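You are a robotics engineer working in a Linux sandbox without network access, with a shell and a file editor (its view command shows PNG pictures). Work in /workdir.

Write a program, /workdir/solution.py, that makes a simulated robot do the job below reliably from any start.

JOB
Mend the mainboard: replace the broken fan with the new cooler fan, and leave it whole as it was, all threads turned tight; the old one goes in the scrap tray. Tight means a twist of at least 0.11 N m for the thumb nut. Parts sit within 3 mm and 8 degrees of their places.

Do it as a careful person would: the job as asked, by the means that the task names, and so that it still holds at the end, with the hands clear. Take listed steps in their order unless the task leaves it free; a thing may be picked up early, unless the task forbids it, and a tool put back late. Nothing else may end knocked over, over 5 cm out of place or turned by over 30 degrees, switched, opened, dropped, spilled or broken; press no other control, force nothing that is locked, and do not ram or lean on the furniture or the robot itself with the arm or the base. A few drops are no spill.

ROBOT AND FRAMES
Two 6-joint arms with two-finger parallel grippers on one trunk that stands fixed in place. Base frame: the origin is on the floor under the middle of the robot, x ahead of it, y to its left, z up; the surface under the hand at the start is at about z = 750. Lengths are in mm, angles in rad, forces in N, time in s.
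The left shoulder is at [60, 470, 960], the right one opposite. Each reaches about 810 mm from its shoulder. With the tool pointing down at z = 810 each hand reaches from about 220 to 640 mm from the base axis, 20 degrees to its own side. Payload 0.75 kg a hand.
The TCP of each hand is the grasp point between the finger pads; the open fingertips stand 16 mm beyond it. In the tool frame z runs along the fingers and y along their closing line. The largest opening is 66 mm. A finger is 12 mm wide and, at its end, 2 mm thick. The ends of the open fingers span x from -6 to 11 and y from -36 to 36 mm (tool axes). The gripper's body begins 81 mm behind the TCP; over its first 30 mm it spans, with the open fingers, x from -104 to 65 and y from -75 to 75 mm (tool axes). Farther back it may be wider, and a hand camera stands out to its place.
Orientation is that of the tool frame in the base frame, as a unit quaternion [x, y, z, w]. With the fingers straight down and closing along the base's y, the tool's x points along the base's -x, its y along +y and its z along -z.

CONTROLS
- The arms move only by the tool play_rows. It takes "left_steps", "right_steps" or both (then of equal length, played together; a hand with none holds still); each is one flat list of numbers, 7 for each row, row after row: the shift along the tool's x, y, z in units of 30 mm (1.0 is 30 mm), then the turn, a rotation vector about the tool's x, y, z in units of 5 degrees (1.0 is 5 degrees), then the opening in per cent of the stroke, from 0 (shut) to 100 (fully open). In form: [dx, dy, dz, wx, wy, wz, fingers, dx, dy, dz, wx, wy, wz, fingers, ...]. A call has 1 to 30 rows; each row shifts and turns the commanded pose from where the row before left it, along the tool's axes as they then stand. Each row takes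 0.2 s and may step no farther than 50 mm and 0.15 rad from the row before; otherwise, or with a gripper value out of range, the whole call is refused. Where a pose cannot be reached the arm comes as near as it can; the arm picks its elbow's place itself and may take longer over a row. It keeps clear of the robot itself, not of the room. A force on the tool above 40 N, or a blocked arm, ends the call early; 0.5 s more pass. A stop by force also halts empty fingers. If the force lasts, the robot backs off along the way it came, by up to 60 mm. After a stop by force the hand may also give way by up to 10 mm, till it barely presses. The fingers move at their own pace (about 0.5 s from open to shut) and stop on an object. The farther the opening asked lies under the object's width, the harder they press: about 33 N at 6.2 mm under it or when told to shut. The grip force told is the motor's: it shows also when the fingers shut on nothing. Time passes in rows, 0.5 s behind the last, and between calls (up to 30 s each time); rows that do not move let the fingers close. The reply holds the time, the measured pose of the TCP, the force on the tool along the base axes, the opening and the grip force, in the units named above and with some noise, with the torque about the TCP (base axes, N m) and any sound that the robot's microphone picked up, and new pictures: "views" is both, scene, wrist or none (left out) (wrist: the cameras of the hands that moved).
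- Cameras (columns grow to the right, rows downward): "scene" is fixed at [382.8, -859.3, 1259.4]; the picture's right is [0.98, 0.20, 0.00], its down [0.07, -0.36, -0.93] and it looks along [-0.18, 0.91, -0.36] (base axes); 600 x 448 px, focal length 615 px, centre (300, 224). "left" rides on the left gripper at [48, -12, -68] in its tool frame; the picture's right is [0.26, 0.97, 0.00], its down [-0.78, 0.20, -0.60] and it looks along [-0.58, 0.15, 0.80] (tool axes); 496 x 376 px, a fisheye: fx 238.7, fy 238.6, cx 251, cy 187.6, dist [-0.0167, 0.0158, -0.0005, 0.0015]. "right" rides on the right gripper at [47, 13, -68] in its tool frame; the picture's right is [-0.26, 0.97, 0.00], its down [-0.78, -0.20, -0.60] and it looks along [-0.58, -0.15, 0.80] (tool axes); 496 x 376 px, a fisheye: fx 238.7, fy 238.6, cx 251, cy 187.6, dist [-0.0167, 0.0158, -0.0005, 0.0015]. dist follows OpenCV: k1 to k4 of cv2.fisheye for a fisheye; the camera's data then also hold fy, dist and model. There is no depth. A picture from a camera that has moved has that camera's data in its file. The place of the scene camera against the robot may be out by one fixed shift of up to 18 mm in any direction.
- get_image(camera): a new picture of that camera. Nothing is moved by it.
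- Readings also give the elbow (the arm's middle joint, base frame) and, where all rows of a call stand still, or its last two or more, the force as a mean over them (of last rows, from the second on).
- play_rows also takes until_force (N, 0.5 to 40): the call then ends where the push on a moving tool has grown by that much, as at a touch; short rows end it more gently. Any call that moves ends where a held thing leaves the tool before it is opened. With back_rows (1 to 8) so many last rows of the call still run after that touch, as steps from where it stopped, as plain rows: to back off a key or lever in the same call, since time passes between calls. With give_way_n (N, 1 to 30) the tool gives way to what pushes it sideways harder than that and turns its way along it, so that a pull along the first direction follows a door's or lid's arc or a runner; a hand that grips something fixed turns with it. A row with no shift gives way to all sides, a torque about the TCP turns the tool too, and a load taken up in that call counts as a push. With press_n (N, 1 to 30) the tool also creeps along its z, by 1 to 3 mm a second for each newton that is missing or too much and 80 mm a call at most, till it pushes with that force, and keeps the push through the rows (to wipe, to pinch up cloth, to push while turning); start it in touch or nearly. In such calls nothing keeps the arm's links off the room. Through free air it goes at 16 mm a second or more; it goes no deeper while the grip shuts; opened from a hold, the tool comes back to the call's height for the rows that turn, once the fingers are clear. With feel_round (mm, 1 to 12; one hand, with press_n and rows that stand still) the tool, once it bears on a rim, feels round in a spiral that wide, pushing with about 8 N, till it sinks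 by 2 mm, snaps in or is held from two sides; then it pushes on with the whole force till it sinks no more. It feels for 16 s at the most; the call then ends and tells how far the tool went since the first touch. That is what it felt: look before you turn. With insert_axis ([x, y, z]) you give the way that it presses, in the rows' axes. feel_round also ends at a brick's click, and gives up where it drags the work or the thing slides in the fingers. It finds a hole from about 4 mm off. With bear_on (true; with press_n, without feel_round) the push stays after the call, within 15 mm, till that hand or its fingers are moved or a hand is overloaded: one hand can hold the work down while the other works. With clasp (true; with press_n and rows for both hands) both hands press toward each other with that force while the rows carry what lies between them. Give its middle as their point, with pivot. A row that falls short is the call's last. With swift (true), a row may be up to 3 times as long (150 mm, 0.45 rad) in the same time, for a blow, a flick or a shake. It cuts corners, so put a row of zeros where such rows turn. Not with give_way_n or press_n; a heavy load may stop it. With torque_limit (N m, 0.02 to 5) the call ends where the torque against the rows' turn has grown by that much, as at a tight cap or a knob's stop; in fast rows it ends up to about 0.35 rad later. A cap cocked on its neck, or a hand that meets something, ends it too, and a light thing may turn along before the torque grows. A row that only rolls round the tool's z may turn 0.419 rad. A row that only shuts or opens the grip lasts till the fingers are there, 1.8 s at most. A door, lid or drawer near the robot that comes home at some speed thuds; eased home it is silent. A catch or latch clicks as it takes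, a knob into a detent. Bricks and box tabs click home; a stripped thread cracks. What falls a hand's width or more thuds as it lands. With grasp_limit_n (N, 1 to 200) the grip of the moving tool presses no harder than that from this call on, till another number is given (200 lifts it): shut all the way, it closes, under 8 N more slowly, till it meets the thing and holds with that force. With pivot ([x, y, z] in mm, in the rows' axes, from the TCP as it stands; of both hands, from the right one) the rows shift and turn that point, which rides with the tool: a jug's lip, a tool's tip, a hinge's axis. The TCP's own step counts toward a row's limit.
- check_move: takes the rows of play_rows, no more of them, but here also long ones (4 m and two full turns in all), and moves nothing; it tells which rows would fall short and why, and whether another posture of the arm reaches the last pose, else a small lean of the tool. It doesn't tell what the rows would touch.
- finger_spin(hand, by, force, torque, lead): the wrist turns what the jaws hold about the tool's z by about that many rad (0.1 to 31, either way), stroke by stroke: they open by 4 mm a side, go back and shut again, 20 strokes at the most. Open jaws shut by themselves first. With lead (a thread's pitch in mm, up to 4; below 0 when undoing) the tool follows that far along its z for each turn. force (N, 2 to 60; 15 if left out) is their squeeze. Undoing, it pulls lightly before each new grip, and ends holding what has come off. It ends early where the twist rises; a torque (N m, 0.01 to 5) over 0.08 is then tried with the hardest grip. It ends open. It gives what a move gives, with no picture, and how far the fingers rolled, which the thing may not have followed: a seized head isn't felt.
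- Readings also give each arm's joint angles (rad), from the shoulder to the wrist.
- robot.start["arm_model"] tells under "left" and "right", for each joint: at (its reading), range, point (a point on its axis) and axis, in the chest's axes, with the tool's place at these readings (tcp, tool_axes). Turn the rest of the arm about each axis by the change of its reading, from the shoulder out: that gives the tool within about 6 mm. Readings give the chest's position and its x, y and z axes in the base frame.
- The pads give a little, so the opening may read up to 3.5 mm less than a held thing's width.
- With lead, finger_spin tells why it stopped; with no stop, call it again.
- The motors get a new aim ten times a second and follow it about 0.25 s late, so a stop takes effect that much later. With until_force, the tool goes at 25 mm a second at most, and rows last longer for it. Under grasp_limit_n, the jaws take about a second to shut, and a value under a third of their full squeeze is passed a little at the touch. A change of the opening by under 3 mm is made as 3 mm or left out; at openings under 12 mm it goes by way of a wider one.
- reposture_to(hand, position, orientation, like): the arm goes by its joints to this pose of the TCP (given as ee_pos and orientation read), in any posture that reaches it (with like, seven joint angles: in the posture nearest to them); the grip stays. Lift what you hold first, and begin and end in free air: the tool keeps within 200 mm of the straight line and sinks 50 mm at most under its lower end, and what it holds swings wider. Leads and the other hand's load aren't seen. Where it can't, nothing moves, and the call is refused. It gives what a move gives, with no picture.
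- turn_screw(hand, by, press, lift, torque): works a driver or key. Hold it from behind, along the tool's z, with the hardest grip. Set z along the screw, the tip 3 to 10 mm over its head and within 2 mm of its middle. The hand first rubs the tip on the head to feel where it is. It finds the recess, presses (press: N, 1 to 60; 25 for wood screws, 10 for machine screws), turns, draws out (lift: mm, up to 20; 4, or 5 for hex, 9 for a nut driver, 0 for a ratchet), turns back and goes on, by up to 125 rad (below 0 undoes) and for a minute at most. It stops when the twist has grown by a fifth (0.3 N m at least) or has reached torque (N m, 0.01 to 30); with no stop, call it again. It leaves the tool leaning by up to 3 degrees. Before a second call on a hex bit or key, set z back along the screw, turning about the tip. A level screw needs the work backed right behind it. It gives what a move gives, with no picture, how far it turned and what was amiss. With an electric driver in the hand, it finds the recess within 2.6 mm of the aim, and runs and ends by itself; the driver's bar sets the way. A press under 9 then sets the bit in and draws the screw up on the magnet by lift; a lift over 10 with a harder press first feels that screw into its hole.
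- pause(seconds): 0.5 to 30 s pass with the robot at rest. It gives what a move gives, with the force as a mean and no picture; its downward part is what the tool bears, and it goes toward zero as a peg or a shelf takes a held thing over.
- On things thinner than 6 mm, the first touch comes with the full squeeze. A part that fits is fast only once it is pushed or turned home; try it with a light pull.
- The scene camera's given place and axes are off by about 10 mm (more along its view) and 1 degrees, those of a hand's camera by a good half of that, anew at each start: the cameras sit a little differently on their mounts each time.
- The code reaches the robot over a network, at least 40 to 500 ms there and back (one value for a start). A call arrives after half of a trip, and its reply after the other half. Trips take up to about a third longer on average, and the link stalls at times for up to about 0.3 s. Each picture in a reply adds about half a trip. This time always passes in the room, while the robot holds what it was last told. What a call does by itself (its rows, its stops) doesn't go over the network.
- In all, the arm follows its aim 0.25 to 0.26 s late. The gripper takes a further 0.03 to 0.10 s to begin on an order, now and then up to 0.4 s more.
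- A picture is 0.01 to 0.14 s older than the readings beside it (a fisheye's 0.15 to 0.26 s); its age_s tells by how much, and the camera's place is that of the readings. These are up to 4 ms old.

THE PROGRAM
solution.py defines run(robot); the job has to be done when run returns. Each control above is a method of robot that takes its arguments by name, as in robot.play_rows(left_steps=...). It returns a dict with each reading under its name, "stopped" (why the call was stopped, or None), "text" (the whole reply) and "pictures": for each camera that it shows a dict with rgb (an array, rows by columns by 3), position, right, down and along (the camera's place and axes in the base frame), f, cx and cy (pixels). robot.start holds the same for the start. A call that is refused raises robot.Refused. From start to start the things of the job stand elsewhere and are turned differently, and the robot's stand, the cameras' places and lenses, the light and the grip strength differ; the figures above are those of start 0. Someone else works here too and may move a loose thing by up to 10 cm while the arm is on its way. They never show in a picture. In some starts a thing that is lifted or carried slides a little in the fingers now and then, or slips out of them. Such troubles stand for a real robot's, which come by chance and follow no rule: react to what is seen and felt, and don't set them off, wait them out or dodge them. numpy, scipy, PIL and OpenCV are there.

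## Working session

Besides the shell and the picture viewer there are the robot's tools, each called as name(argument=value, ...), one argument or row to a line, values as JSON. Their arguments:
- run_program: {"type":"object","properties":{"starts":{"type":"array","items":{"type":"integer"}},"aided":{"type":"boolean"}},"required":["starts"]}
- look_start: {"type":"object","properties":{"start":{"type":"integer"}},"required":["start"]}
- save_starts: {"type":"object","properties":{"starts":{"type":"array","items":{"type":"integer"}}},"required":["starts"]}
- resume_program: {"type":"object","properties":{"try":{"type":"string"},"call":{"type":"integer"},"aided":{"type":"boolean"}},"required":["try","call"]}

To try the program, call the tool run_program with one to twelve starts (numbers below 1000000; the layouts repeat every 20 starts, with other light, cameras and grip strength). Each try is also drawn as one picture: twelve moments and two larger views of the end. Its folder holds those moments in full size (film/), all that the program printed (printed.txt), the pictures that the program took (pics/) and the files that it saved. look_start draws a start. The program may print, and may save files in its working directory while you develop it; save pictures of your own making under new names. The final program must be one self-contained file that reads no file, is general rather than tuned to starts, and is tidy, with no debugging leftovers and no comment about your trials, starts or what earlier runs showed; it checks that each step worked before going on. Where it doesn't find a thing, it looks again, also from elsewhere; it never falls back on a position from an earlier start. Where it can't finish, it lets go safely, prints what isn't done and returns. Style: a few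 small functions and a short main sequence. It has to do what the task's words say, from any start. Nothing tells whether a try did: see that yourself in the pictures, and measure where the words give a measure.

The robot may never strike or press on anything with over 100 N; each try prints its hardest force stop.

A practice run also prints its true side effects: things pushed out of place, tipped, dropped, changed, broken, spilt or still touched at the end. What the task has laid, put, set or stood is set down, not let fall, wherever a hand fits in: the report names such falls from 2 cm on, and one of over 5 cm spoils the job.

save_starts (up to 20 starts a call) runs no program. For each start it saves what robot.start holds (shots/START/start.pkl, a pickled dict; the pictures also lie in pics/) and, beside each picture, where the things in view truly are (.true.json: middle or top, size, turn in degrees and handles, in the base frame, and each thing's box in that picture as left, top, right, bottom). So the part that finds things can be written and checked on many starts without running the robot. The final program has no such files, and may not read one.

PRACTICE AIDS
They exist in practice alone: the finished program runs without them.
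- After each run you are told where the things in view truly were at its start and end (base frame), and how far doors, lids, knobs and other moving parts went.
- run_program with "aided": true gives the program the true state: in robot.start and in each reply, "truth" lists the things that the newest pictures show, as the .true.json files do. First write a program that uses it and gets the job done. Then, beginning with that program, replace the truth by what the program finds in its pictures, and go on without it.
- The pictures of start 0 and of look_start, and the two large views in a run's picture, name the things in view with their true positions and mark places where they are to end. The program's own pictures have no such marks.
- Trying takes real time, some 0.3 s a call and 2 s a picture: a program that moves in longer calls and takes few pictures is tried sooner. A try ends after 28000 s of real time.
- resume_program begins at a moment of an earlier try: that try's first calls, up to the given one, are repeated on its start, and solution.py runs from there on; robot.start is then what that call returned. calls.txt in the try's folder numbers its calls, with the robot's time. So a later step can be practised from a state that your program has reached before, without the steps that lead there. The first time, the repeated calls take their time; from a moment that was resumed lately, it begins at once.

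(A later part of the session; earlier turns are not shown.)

View /workdir/v/m0.png

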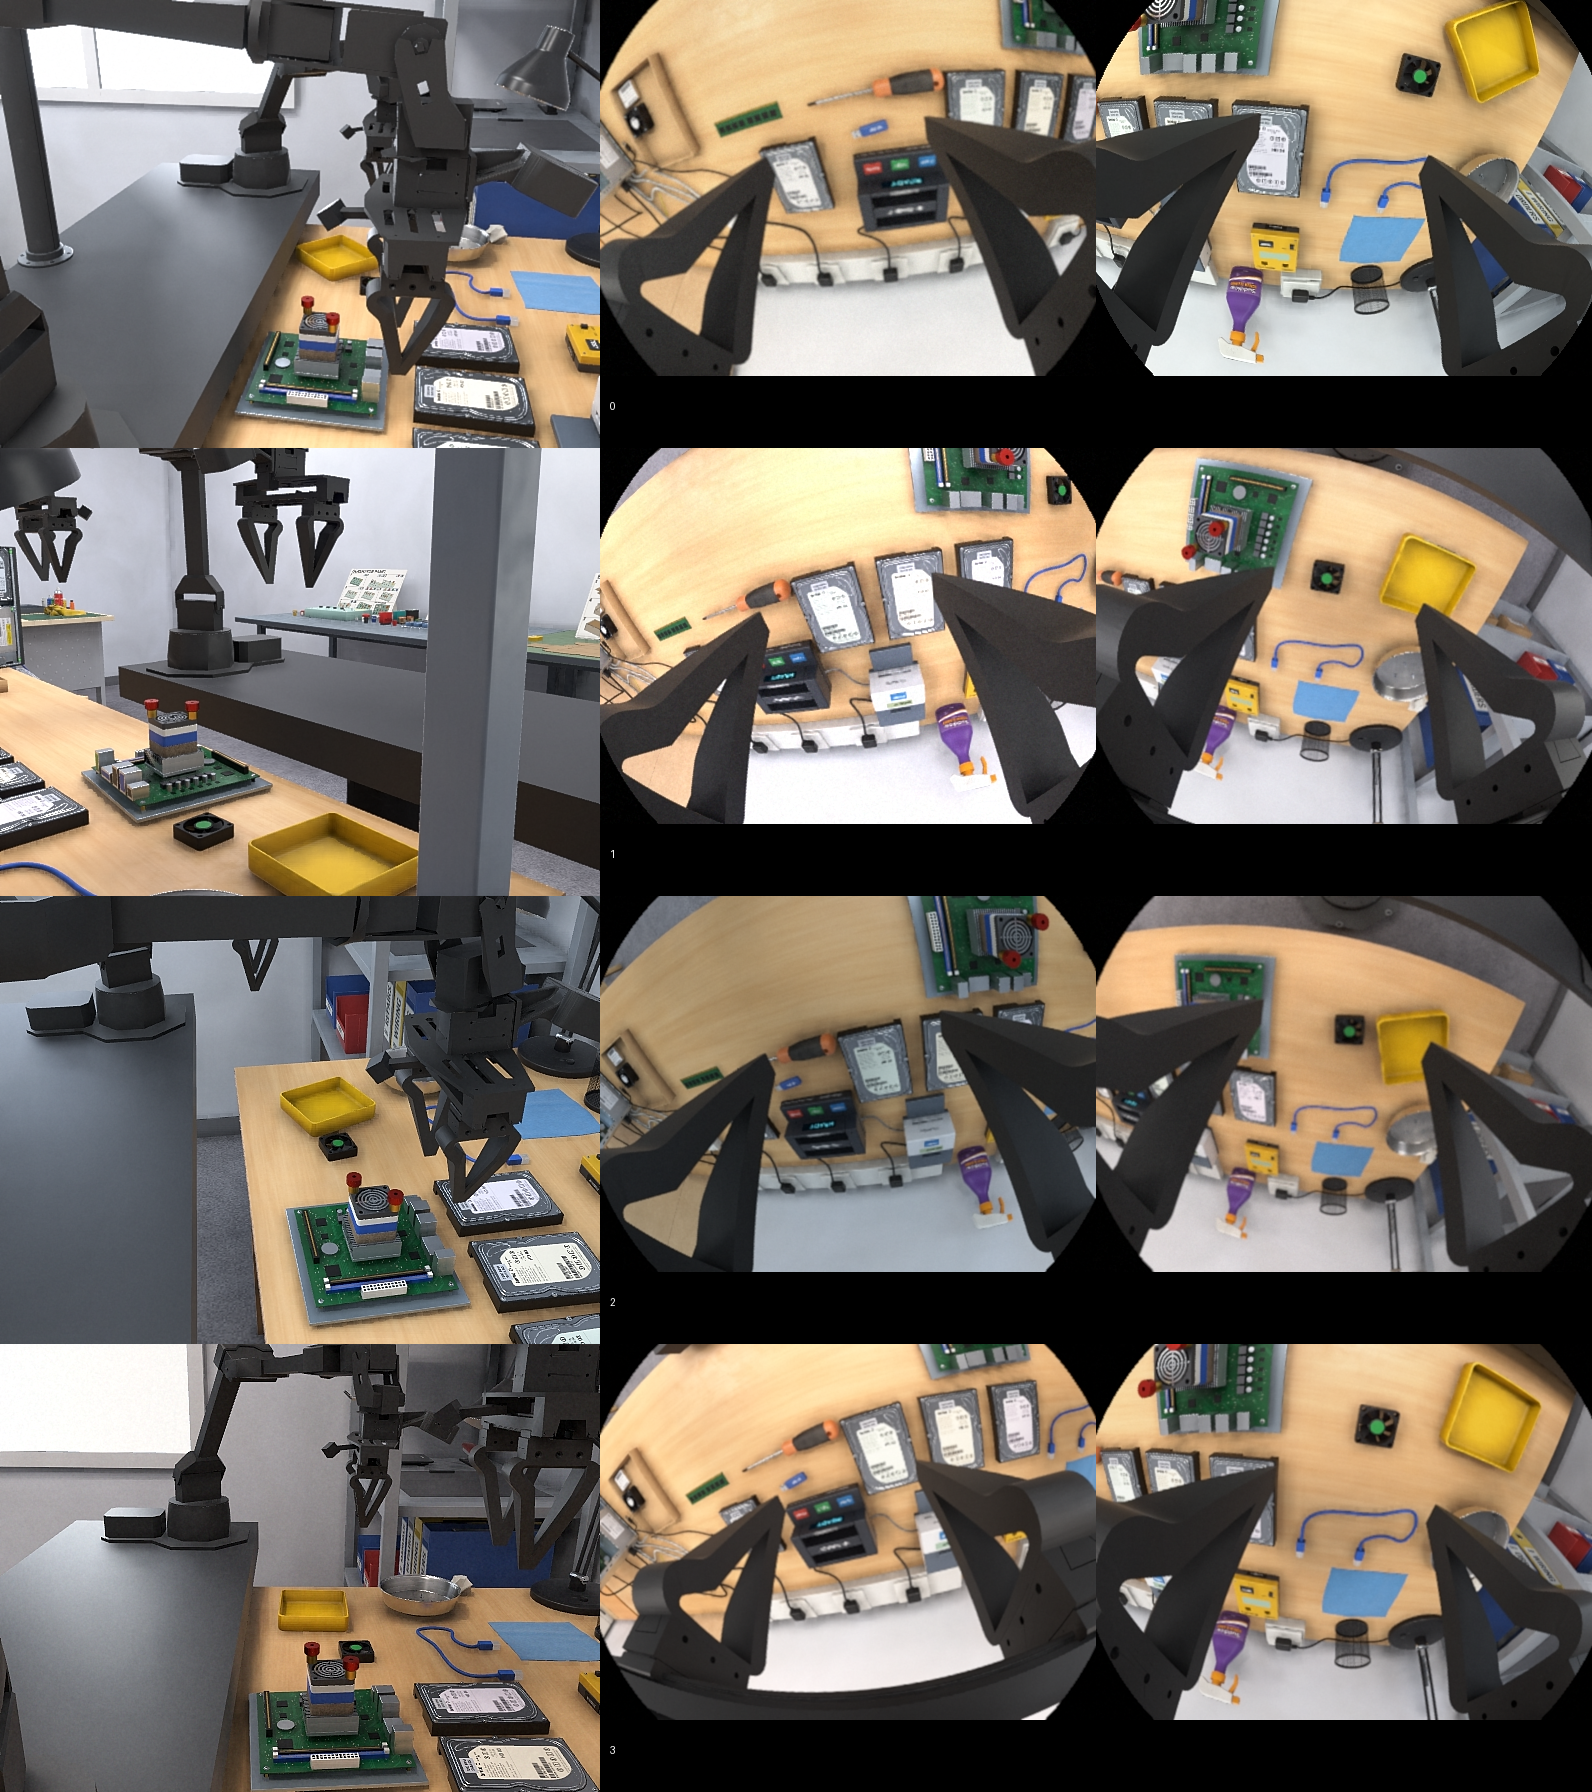

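View /workdir/v/m4.png

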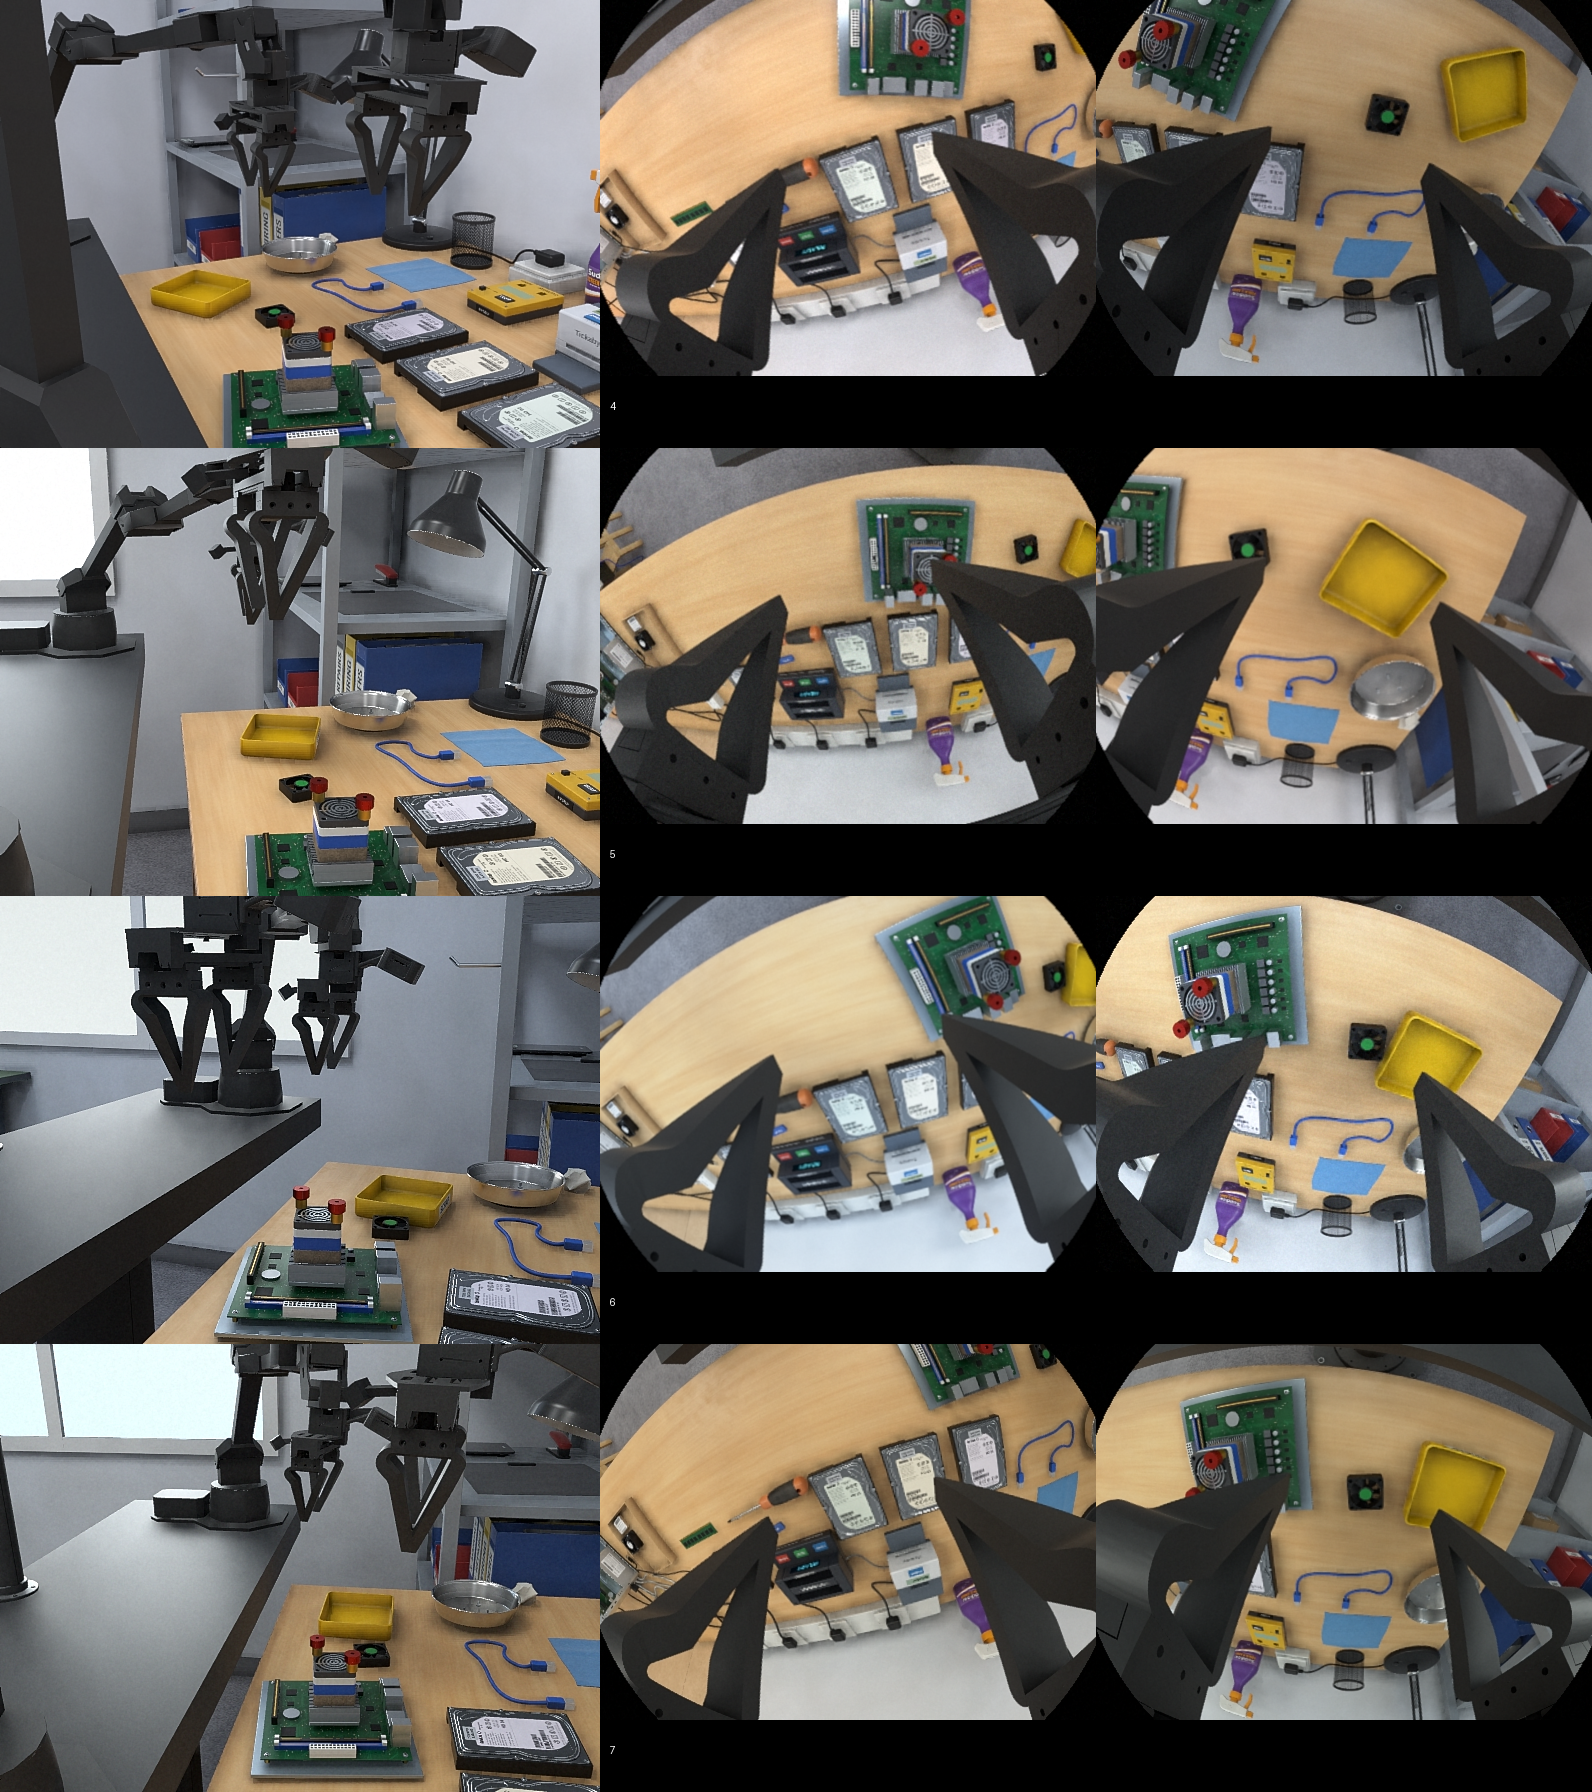

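View /workdir/v/m8.png

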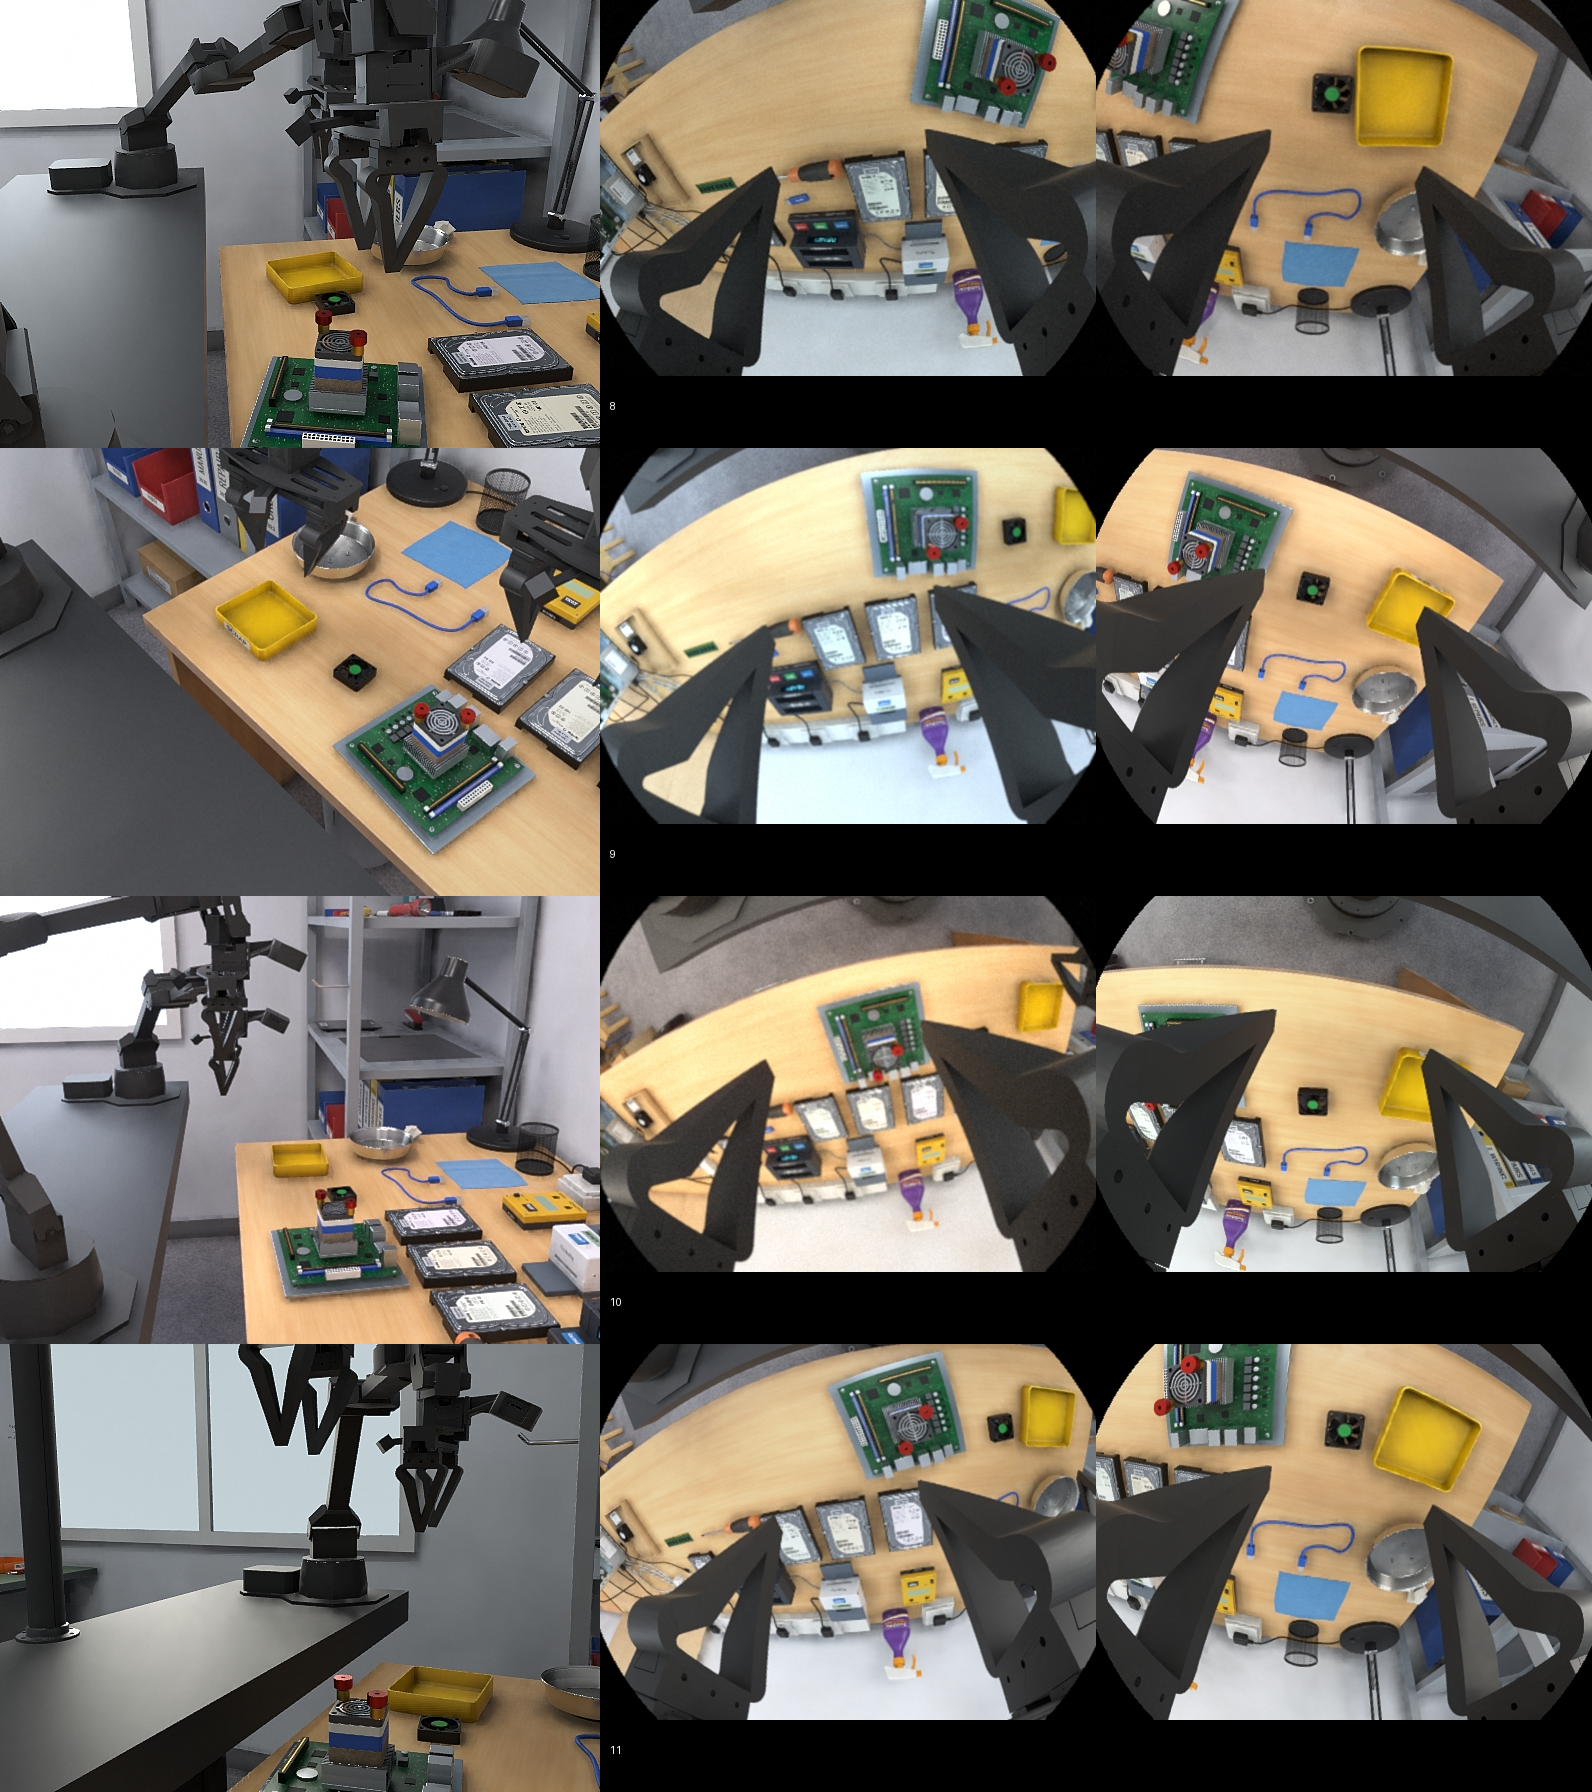

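```bash
cd /workdir; python3 -c "
from PIL import Image
import json
im=Image.new('RGB',(1600,1200))
k=0
for s in [1,2,3,6,9,11,12,13,16,19,4,14]:
    t=[t for t in json.load(open(f'shots/{s}/pics/000_scene.true.json'))['things'] if t['name']=='air duct']
    if not t or 'box' not in t[0]: continue
    b=t[0]['box'];cx=(b[0]+b[2])//2;cy=(b[1]+b[3])//2
    im.paste(Image.open(f'shots/{s}/pics/000_scene.png').crop((cx-50,cy-55,cx+50,cy+45)).resize((400,400),Image.LANCZOS),(400*(k%4),400*(k//4)));k+=1
im.save('v/z.png')"
```

```text
(no output)
```

View /workdir/v/z.png

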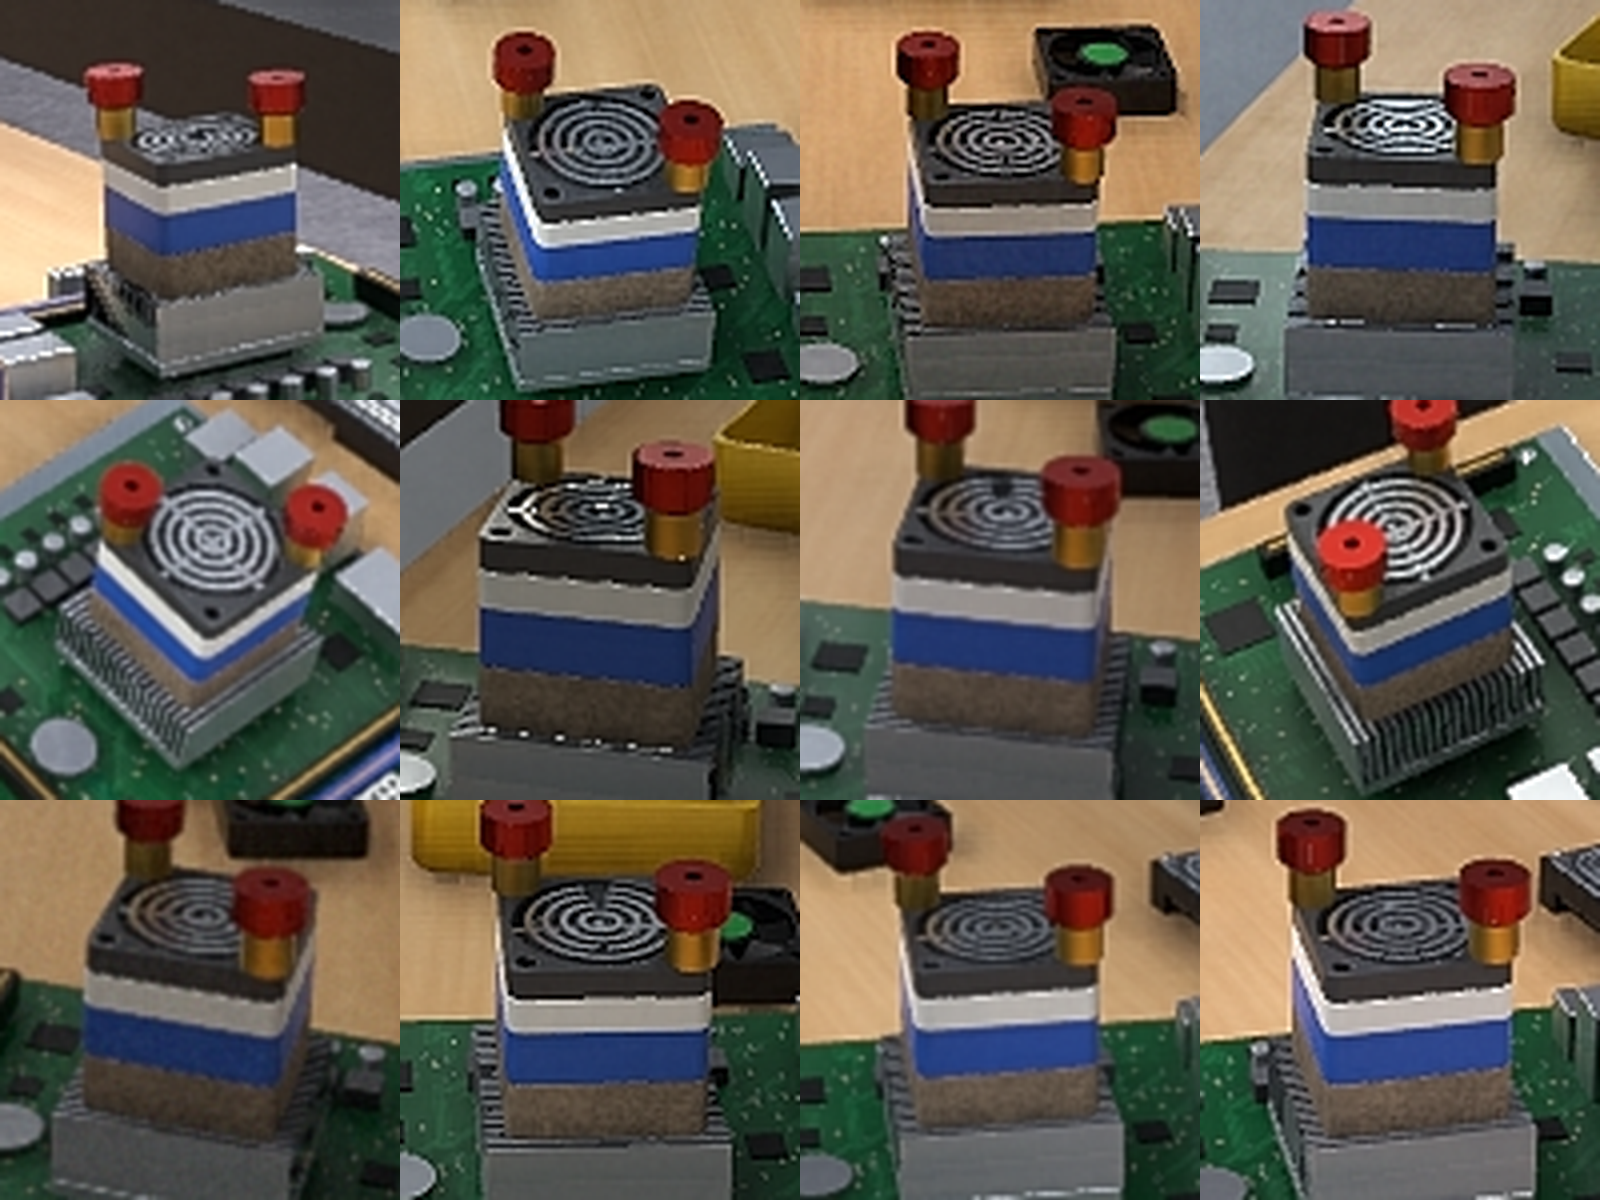

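```bash
cd /workdir; cat > solution.py <<'EOF'
import numpy as np, pickle, os, time
from scipy.spatial.transform import Rotation as Rot
np.set_printoptions(precision=2, suppress=True, linewidth=160)
DOWN=np.diag([-1.,1,-1])
LOG=[]
class Arm:
    def __init__(s,robot,side):
        s.robot=robot;s.side=side;s.take(robot.start);s.cp=s.p.copy();s.cR=s.R.copy();s.g=100
    def take(s,r):
        s.r=r;s.p=np.array(r[s.side+'_ee_pos']);s.R=Rot.from_quat(r[s.side+'_orientation']).as_matrix()
    def go(s,p=None,R=None,g=None,step=30,views=None,hold=0,tag='',**kw):
        p=s.cp if p is None else np.array(p,float);R=s.cR if R is None else R
        if g is not None:s.g=g
        rv=Rot.from_matrix(s.cR.T@R).as_rotvec()
        n=max(1,int(np.ceil(np.linalg.norm(p-s.cp)/step)),int(np.ceil(np.linalg.norm(rv)/.12)))
        rows=[];d=(p-s.cp)/n;Q=s.cR
        for i in range(n):
            rows+=[*(Q.T@d/30),*(np.degrees(rv/n)/5),s.g];Q=Q@Rot.from_rotvec(rv/n).as_matrix()
        rows+=[0,0,0,0,0,0,s.g]*hold
        if views:kw['views']=views
        r=s.robot.play_rows(**{s.side+'_steps':[float(x) for x in rows]},**kw)
        s.cp=p;s.cR=R;s.take(r);LOG.append((tag,s.cp.copy(),s.cR.copy(),r))
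        print(tag,'t',r['t'],'cmd',s.cp,'err',s.p-s.cp,np.degrees(Rot.from_matrix(s.R@s.cR.T).as_rotvec()),'F',r[s.side+'_contact_force'],r[s.side+'_gripper_width'],r['stopped'])
        return r
def yawR(a): return Rot.from_euler('z',a,degrees=True).as_matrix()@DOWN
def run(robot):
    print(os.getcwd(), [a for a in dir(robot) if a[0]!='_'])
    T={t['name']:t for t in robot.start['truth']}
    print(robot.start['truth'])
    c=np.array(T['mainboard']['centre']);yaw=T['mainboard']['yaw']+90
    A=Arm(robot,'right');L=Arm(robot,'left')
    L.go([330,300,1000],DOWN,views='wrist')
    r=A.go([c[0],c[1],1000],yawR(yaw),views='wrist');print(r['text'])
    A.go([c[0],c[1],940],views='wrist')
    A.go([c[0],c[1],900],views='both')
    for g in (75,50,25,0,100): A.go(g=g,hold=3,views='wrist',tag='g')
    for ax in range(3):
        for sg in (1,-1):
            for i in range(8):
                A.go(A.cp+sg*np.eye(3)[ax]*1.0,tag='s%d'%ax)
    for y in (45,90,0,-45,0): A.go(R=yawR(yaw+y),views='wrist',tag='yaw')
    pickle.dump(LOG,open('log.pkl','wb'))
EOF
```

```text
(no output)
```

run_program(
  starts=[0],
  aided=true,
)

```text
start 0: the program ran to its end; ended at 65 s after 62 calls; force stops 0; side effects: none; picture: runs/002_start0/film.png
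truly, at the start (base frame, mm): mainboard middle [288.0, -144.0, 805.0], turned -90.0 degrees; cooler fan middle [345.0, 142.0, 757.0], turned -86.0 degrees; air duct middle [288.0, -144.0, 820.0], turned -90.0 degrees; dust filter middle [288.0, -144.0, 831.0], turned -90.0 degrees; fan grille middle [288.0, -144.0, 840.0], turned -90.0 degrees; brass spacer middle [268.0, -124.0, 849.0], turned -90.0 degrees; brass spacer middle [308.0, -164.0, 849.0], turned -90.0 degrees; thumb nut middle [268.0, -124.0, 860.0], turned -90.0 degrees; thumb nut middle [308.0, -164.0, 860.0], turned -90.0 degrees; broken fan middle [288.0, -144.0, 805.0], turned -90.0 degrees; scrap top [265.0, 242.0, 754.0], turned 133.0 degrees; hard drive middle [492.0, -35.0, 760.0], turned -88.0 degrees; cross screwdriver middle [435.0, -455.0, 765.0], turned -86.0 degrees; usb stick middle [500.0, -470.0, 754.0], turned -80.0 degrees; dock erase button middle [559.0, -475.0, 777.0], slid to -0.0 (shut 0.0, open 2.0); patch lead middle [502.0, 159.0, 753.0]
truly, at the end (base frame, mm): mainboard middle [288.0, -144.0, 805.0], turned -90.0 degrees; cooler fan middle [345.0, 142.0, 757.0], turned -86.0 degrees; air duct middle [288.0, -144.0, 820.0], turned -90.0 degrees; dust filter middle [288.0, -144.0, 831.0], turned -90.0 degrees; fan grille middle [288.0, -144.0, 840.0], turned -90.0 degrees; brass spacer middle [268.0, -124.0, 849.0], turned -90.0 degrees; brass spacer middle [308.0, -164.0, 849.0], turned -90.0 degrees; thumb nut middle [268.0, -124.0, 860.0], turned -90.0 degrees; thumb nut middle [308.0, -164.0, 860.0], turned -90.0 degrees; broken fan middle [288.0, -144.0, 805.0], turned -90.0 degrees; scrap top [265.0, 242.0, 754.0], turned 133.0 degrees; hard drive middle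 [493.0, -166.0, 760.0], turned -91.0 degrees; scrap tray middle [265.0, 242.0, 765.0], turned 133.0 degrees; hard drive middle [492.0, -35.0, 760.0], turned -88.0 degrees; steel parts dish middle [490.0, 335.0, 771.0], turned -90.0 degrees; hard drive middle [492.0, -295.0, 760.0], turned -89.0 degrees
truly, parts that move: dock erase button slides from 0 (shut) to 2 (open) mm: -0 at the start, -0 to -0 on the way, -0 at the end
.7 None
s1 t 39.2 cmd [ 288. -142.  900.] err [ 1.9 -0.7 -4.1] [-1.15 -0.23 -0.11] F [3.7, 5.5, 0.5] 65.7 None
s1 t 40.0 cmd [ 288. -143.  900.] err [ 2.2 -1.3 -4.9] [-1.26 -0.11 -0.23] F [3.8, 6.3, 0.7] 65.7 None
s1 t 40.8 cmd [ 288. -144.  900.] err [ 1.8 -1.9 -6.2] [-1.49  0.11 -0.11] F [5.1, 7.3, -0.7] 65.7 None
s2 t 41.6 cmd [ 288. -144.  901.] err [ 1.8 -2.  -7.1] [-1.38  0.11 -0.11] F [4.6, 7.7, -1.0] 65.7 None
s2 t 42.3 cmd [ 288. -144.  902.] err [ 1.6 -2.3 -8.1] [-1.49  0.11 -0.11] F [3.6, 5.0, -3.1] 65.7 None
s2 t 43.1 cmd [ 288. -144.  903.] err [ 1.3 -2.8 -8.3] [-1.49  0.11 -0.11] F [2.5, 4.9, -3.3] 65.7 None
s2 t 43.9 cmd [ 288. -144.  904.] err [ 1.1 -3.3 -9.2] [-1.72  0.23 -0.23] F [2.0, 3.1, -4.1] 65.7 None
s2 t 44.6 cmd [ 288. -144.  905.] err [ 0.6 -3.5 -9.7] [-1.83  0.34 -0.23] F [1.5, 2.6, -5.0] 65.7 None
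s2 t 45.4 cmd [ 288. -144.  906.] err [ 0.6 -4.  -9.4] [-1.83  0.34 -0.23] F [2.1, 2.4, -4.4] 65.7 None
s2 t 46.2 cmd [ 288. -144.  907.] err [ 0.3 -4.6 -8.9] [-1.83  0.34 -0.23] F [1.2, 2.7, -4.5] 65.7 None
s2 t 47.0 cmd [ 288. -144.  908.] err [ 0.3 -4.6 -9.7] [-1.83  0.34 -0.23] F [1.8, 2.7, -4.2] 65.7 None
s2 t 47.7 cmd [ 288. -144.  907.] err [ 0.3 -4.5 -8.5] [-1.72  0.34 -0.23] F [1.1, 2.8, -2.8] 65.7 None
s2 t 48.5 cmd [ 288. -144.  906.] err [ 0.1 -4.5 -7.2] [-1.72  0.34 -0.23] F [1.5, 2.4, -3.5] 65.7 None
s2 t 49.3 cmd [ 288. -144.  905.] err [ 0.5 -4.  -6.1] [-1.6   0.11 -0.23] F [2.2, 3.1, -1.2] 65.7 None
s2 t 50.1 cmd [ 288. -144.  904.] err [ 1.1 -3.4 -5. ] [-1.38  0.   -0.11] F [1.8, 3.8, -0.3] 65.7 None
s2 t 50.8 cmd [ 288. -144.  903.] err [ 1.5 -2.9 -4. ] [-1.26 -0.11 -0.11] F [2.2, 2.4, 0.2] 65.7 None
s2 t 51.6 cmd [ 288. -144.  902.] err [ 1.7 -2.3 -3.1] [-1.15 -0.11 -0.11] F [2.3, 4.0, 0.7] 65.7 None
s2 t 52.4 cmd [ 288. -144.  901.] err [ 2.  -1.9 -2.2] [-1.03 -0.23 -0.11] F [2.6, 4.9, 1.8] 65.7 None
s2 t 53.1 cmd [ 288. -144.  900.] err [ 2.1 -1.7 -1.3] [-0.92 -0.34 -0.11] F [2.9, 2.9, 1.8] 65.7 None
yaw t 55.1 cmd [ 288. -144.  900.] err [ 2.5 -2.  -2. ] [-0.8  -0.46 -0.44] F [0.3, 1.0, 1.2] 65.7 None
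yaw t 57.1 cmd [ 288. -144.  900.] err [ 2.3 -2.1 -2.2] [-0.89 -0.41 -0.49] F [1.8, 1.2, 1.5] 65.7 None
yaw t 60.5 cmd [ 288. -144.  900.] err [ 1.5 -2.5 -3.2] [-0.92 -0.34  0.46] F [1.1, 2.2, -0.4] 65.7 None
yaw t 62.5 cmd [ 288. -144.  900.] err [ 1.6 -2.8 -3.2] [-1.   -0.33  0.44] F [1.0, 2.1, 0.2] 65.7 None
yaw t 64.6 cmd [ 288. -144.  900.] err [ 2.2 -3.5 -3.3] [-1.15 -0.23 -0.34] F [0.7, -0.8, 0.4] 65.7 None
```

```bash
cd /workdir/runs/002_start0; ls . pics; cat printed.txt | cut -c1-200 | head -75; head -5 calls.txt | cut -c1-200
```

```text
.:
calls.txt
film
film.png
log.pkl
pics
printed.txt
solution.py

pics:
000_left.json
000_left.png
000_right.json
000_right.png
000_scene.json
000_scene.png
001_left.json
001_left.png
002_right.json
002_right.png
004_right.json
004_right.png
005_right.json
005_right.png
005_scene.json
005_scene.png
006_right.json
006_right.png
007_right.json
007_right.png
008_right.json
008_right.png
009_right.json
009_right.png
011_right.json
011_right.png
067_right.json
067_right.png
068_right.json
068_right.png
069_right.json
069_right.png
071_right.json
071_right.png
072_right.json
072_right.png
/workdir/runs/002_start0 ['Refused', 'start']
[{'name': 'mainboard', 'centre': [288.0, -144.0, 805.0], 'size': [200.0, 190.0, 111.0], 'yaw': -90.0, 'tilt': 0, 'foot_top_z': [750.0, 861.0]}, {'name': 'cooler fan', 'centre': [345.0, 142.0, 757.0], 
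 t 2.6 cmd [ 330.  300. 1000.] err [ 2.3  0.  -3.4] [-0.23  0.34  0.  ] F [7.4, -4.6, 2.1] 65.9 None
 t 5.6 cmd [ 288. -144. 1000.] err [-2.1 -1.5 -5.2] [-0.69 -0.23  0.  ] F [-3.9, -6.8, -4.0] 65.9 None
t: 5.6
left_ee_pos: [331.8, 300.3, 996.4]
left_orientation: [0.0, 1.0, -0.002, -0.003]
left_contact_force: [6.7, -3.3, 1.2]
left_ft_torque: [0.12, 0.05, -0.01]
left_gripper_width: 65.9
left_grip_force: 0.1
left_joint angles: [0.553, -0.101, 0.0, 1.902, 0.007, 1.344, 0.552]
left_elbow: [85.0, 455.1, 1264.0]
right_ee_pos: [285.9, -145.5, 994.8]
right_orientation: [0.0, 1.0, -0.006, 0.002]
right_contact_force: [-3.9, -6.8, -4.0]
right_ft_torque: [0.1, 0.05, -0.01]
right_gripper_width: 65.9
right_grip_force: 0.1
right_joint angles: [0.967, 0.145, 0.0, 1.607, -0.009, 1.4, 0.969]
right_elbow: [118.3, -385.8, 1248.0]
right joints allow a turn about the tool's z of: [2.094, -4.014]
chest position: [-0.0, -0.0, 959.9]
chest axes: [[1.0, 0.0, 0.0], [0.0, 1.0, 0.0], [0.0, 0.0, 1.0]]
 t 6.6 cmd [ 288. -144.  940.] err [0.1 0.7 2. ] [-0.23 -0.57  0.  ] F [-0.1, 0.5, 3.2] 65.9 None
 t 7.6 cmd [ 288. -144.  900.] err [ 1.  -1.8  1.7] [-0.23 -0.57 -0.23] F [0.7, 1.0, 3.1] 65.9 None
g t 9.3 cmd [ 288. -144.  900.] err [ 1.4 -1.9  0.2] [-0.34 -0.69 -0.11] F [0.5, 1.1, 3.9] 50.0 None
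g t 10.9 cmd [ 288. -144.  900.] err [ 1.9 -2.2 -0.9] [-0.34 -0.8  -0.11] F [0.9, 2.7, 2.0] 33.0 None
g t 12.5 cmd [ 288. -144.  900.] err [ 1.2 -3.6 -1.8] [-0.69 -0.46 -0.11] F [0.1, 1.1, 1.3] 17.0 None
g t 14.1 cmd [ 288. -144.  900.] err [ 1.3 -3.7 -1.9] [-0.69 -0.46 -0.11] F [-2.0, -1.7, 1.6] 0.0 None
g t 15.9 cmd [ 288. -144.  900.] err [ 1.3 -3.8 -2. ] [-0.8  -0.34 -0.11] F [-1.7, -1.6, 1.3] 65.7 None
s0 t 16.7 cmd [ 289. -144.  900.] err [ 0.2 -3.9 -2. ] [-0.8  -0.34 -0.11] F [-3.2, -4.0, 0.1] 65.7 None
s0 t 17.5 cmd [ 290. -144.  900.] err [-0.5 -4.4 -3.4] [-1.03 -0.23 -0.11] F [-4.6, -5.6, -0.6] 65.7 None
s0 t 18.3 cmd [ 291. -144.  900.] err [-1.1 -4.3 -3.6] [-1.03 -0.23 -0.11] F [-4.8, -6.4, -0.7] 65.7 None
s0 t 19.1 cmd [ 292. -144.  900.] err [-1.  -3.8 -3.6] [-1.03 -0.23 -0.23] F [-4.8, -7.4, -0.2] 65.7 None
s0 t 19.8 cmd [ 293. -144.  900.] err [-0.2 -4.2 -2.5] [-1.03 -0.23 -0.23] F [-4.6, -6.7, -1.1] 65.7 None
s0 t 20.7 cmd [ 294. -144.  900.] err [-0.9 -4.3 -2.3] [-1.03 -0.23 -0.11] F [-4.2, -5.7, -0.5] 65.7 None
s0 t 21.4 cmd [ 295. -144.  900.] err [ 0.1 -4.  -2.1] [-1.03 -0.23 -0.23] F [-4.2, -6.1, -0.3] 65.7 None
s0 t 22.2 cmd [ 296. -144.  900.] err [-0.4 -3.5 -1.9] [-1.03 -0.23 -0.11] F [-5.7, -7.3, -0.5] 65.7 None
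s0 t 23.0 cmd [ 295. -144.  900.] err [ 0.8 -3.5 -1.8] [-0.92 -0.23 -0.11] F [-3.1, -3.5, -0.9] 65.7 None
s0 t 23.8 cmd [ 294. -144.  900.] err [ 1.8 -3.5 -1.8] [-0.92 -0.23 -0.11] F [0.8, 0.2, -0.4] 65.7 None
s0 t 24.5 cmd [ 293. -144.  900.] err [ 2.6 -3.4 -1.8] [-0.92 -0.23 -0.11] F [0.4, -0.1, 0.0] 65.7 None
s0 t 25.3 cmd [ 292. -144.  900.] err [ 3.  -2.9 -1.6] [-0.92 -0.23 -0.11] F [1.7, 2.7, 1.2] 65.7 None
s0 t 26.1 cmd [ 291. -144.  900.] err [ 3.6 -2.7 -1.7] [-1.03 -0.23 -0.11] F [3.4, 3.1, 1.0] 65.7 None
s0 t 26.9 cmd [ 290. -144.  900.] err [ 2.7 -2.6 -2.7] [-1.03 -0.23 -0.11] F [4.7, 5.8, 0.7] 65.7 None
s0 t 27.6 cmd [ 289. -144.  900.] err [ 2.  -1.8 -3. ] [-1.03 -0.23 -0.11] F [3.7, 6.1, -0.8] 65.7 None
s0 t 28.4 cmd [ 288. -144.  900.] err [ 2.9 -1.9 -3.1] [-1.15 -0.11 -0.11] F [4.9, 5.7, 0.4] 65.7 None
s1 t 29.2 cmd [ 288. -143.  900.] err [ 2.8 -2.4 -3.2] [-1.03 -0.23 -0.11] F [2.7, 2.4, 1.8] 65.7 None
s1 t 29.9 cmd [ 288. -142.  900.] err [ 2.3 -3.2 -3.3] [-1.03 -0.23 -0.11] F [1.1, 1.1, -0.2] 65.7 None
s1 t 30.7 cmd [ 288. -141.  900.] err [ 2.  -3.9 -3.3] [-1.03 -0.23 -0.11] F [-1.9, -3.6, 0.1] 65.7 None
s1 t 31.5 cmd [ 288. -140.  900.] err [ 2.  -4.3 -2.6] [-1.03 -0.23 -0.11] F [-4.1, -6.6, -1.3] 65.7 None
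s1 t 32.2 cmd [ 288. -139.  900.] err [ 1.9 -4.9 -2.3] [-1.03 -0.34 -0.11] F [-4.1, -6.9, -0.3] 65.7 None
s1 t 33.0 cmd [ 288. -138.  900.] err [ 1.8 -4.6 -2.3] [-1.03 -0.34 -0.11] F [-4.6, -7.2, -0.8] 65.7 None
s1 t 33.8 cmd [ 288. -137.  900.] err [ 1.6 -5.2 -2.7] [-1.03 -0.23 -0.11] F [-4.1, -6.0, -0.4] 65.7 None
s1 t 34.6 cmd [ 288. -136.  900.] err [ 1.7 -4.8 -2.4] [-1.03 -0.34 -0.11] F [-4.0, -7.3, -0.7] 65.7 None
s1 t 35.4 cmd [ 288. -137.  900.] err [ 1.8 -3.6 -2.3] [-1.03 -0.34 -0.11] F [-2.4, -3.9, -1.1] 65.7 None
s1 t 36.2 cmd [ 288. -138.  900.] err [ 1.8 -2.5 -2.3] [-0.92 -0.34 -0.11] F [-2.5, -3.4, -1.3] 65.7 None
s1 t 36.9 cmd [ 288. -139.  900.] err [ 1.8 -1.5 -2.3] [-0.92 -0.34 -0.11] F [1.8, 1.3, 0.5] 65.7 None
s1 t 37.7 cmd [ 288. -140.  900.] err [ 2.  -0.8 -2.7] [-0.92 -0.34 -0.11] F [2.2, 4.4, 1.8] 65.7 None
s1 t 38.5 cmd [ 288. -141.  900.] err [ 1.9  0.  -2.8] [-0.92 -0.34 -0.11] F [2.7, 4.7, 1.0] 65.7 None
s1 t 39.2 cmd [ 288. -142.  900.] err [ 1.9 -0.7 -4.1] [-1.15 -0.23 -0.11] F [3.7, 5.5, 0.5] 65.7 None
s1 t 40.0 cmd [ 288. -143.  900.] err [ 2.2 -1.3 -4.9] [-1.26 -0.11 -0.23] F [3.8, 6.3, 0.7] 65.7 None
s1 t 40.8 cmd [ 288. -144.  900.] err [ 1.8 -1.9 -6.2] [-1.49  0.11 -0.11] F [5.1, 7.3, -0.7] 65.7 None
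s2 t 41.6 cmd [ 288. -144.  901.] err [ 1.8 -2.  -7.1] [-1.38  0.11 -0.11] F [4.6, 7.7, -1.0] 65.7 None
s2 t 42.3 cmd [ 288. -144.  902.] err [ 1.6 -2.3 -8.1] [-1.49  0.11 -0.11] F [3.6, 5.0, -3.1] 65.7 None
s2 t 43.1 cmd [ 288. -144.  903.] err [ 1.3 -2.8 -8.3] [-1.49  0.11 -0.11] F [2.5, 4.9, -3.3] 65.7 None
s2 t 43.9 cmd [ 288. -144.  904.] err [ 1.1 -3.3 -9.2] [-1.72  0.23 -0.23] F [2.0, 3.1, -4.1] 65.7 None
s2 t 44.6 cmd [ 288. -144.  905.] err [ 0.6 -3.5 -9.7] [-1.83  0.34 -0.23] F [1.5, 2.6, -5.0] 65.7 None
s2 t 45.4 cmd [ 288. -144.  906.] err [ 0.6 -4.  -9.4] [-1.83  0.34 -0.23] F [2.1, 2.4, -4.4] 65.7 None
s2 t 46.2 cmd [ 288. -144.  907.] err [ 0.3 -4.6 -8.9] [-1.83  0.34 -0.23] F [1.2, 2.7, -4.5] 65.7 None
s2 t 47.0 cmd [ 288. -144.  908.] err [ 0.3 -4.6 -9.7] [-1.83  0.34 -0.23] F [1.8, 2.7, -4.2] 65.7 None
s2 t 47.7 cmd [ 288. -144.  907.] err [ 0.3 -4.5 -8.5] [-1.72  0.34 -0.23] F [1.1, 2.8, -2.8] 65.7 None
s2 t 48.5 cmd [ 288. -144.  906.] err [ 0.1 -4.5 -7.2] [-1.72  0.34 -0.23] F [1.5, 2.4, -3.5] 65.7 None
s2 t 49.3 cmd [ 288. -144.  905.] err [ 0.5 -4.  -6.1] [-1.6   0.11 -0.23] F [2.2, 3.1, -1.2] 65.7 None
s2 t 50.1 cmd [ 288. -144.  904.] err [ 1.1 -3.4 -5. ] [-1.38  0.   -0.11] F [1.8, 3.8, -0.3] 65.7 None
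1 2.6 s play_rows
2 5.6 s play_rows
3 6.6 s play_rows
4 7.6 s play_rows
5 9.3 s play_rows
```

```bash
cd /workdir; cat > mont.py <<'EOF'
import sys
from PIL import Image,ImageDraw
def mont(files,out,cols=3,scale=1.0,crop=None):
    ims=[]
    for f in files:
        im=Image.open(f).convert('RGB')
        if crop: im=im.crop(crop)
        im=im.resize((int(im.width*scale),int(im.height*scale)),Image.LANCZOS)
        ImageDraw.Draw(im).text((3,3),f.split('/')[-1],fill=(255,0,255))
        ims.append(im)
    w=max(i.width for i in ims);h=max(i.height for i in ims)
    M=Image.new('RGB',(w*min(cols,len(ims)),h*((len(ims)+cols-1)//cols)))
    for k,i in enumerate(ims):M.paste(i,(w*(k%cols),h*(k//cols)))
    M.save(out)
if __name__=='__main__':
    import argparse
    a=argparse.ArgumentParser();a.add_argument('files',nargs='+');a.add_argument('-o',default='/workdir/v/z.png');a.add_argument('-c',type=int,default=3);a.add_argument('-s',type=float,default=1);a.add_argument('--crop')
    a=a.parse_args();mont(a.files,a.o,a.c,a.s,tuple(map(int,a.crop.split(','))) if a.crop else None)
EOF
cd runs/002_start0/pics; python3 /workdir/mont.py 001_left.png 002_right.png 004_right.png 005_right.png 007_right.png 009_right.png 067_right.png 068_right.png 071_right.png; python3 /workdir/mont.py 005_right.png -s 3 -o /workdir/v/y.png
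```

```text
(no output)
```

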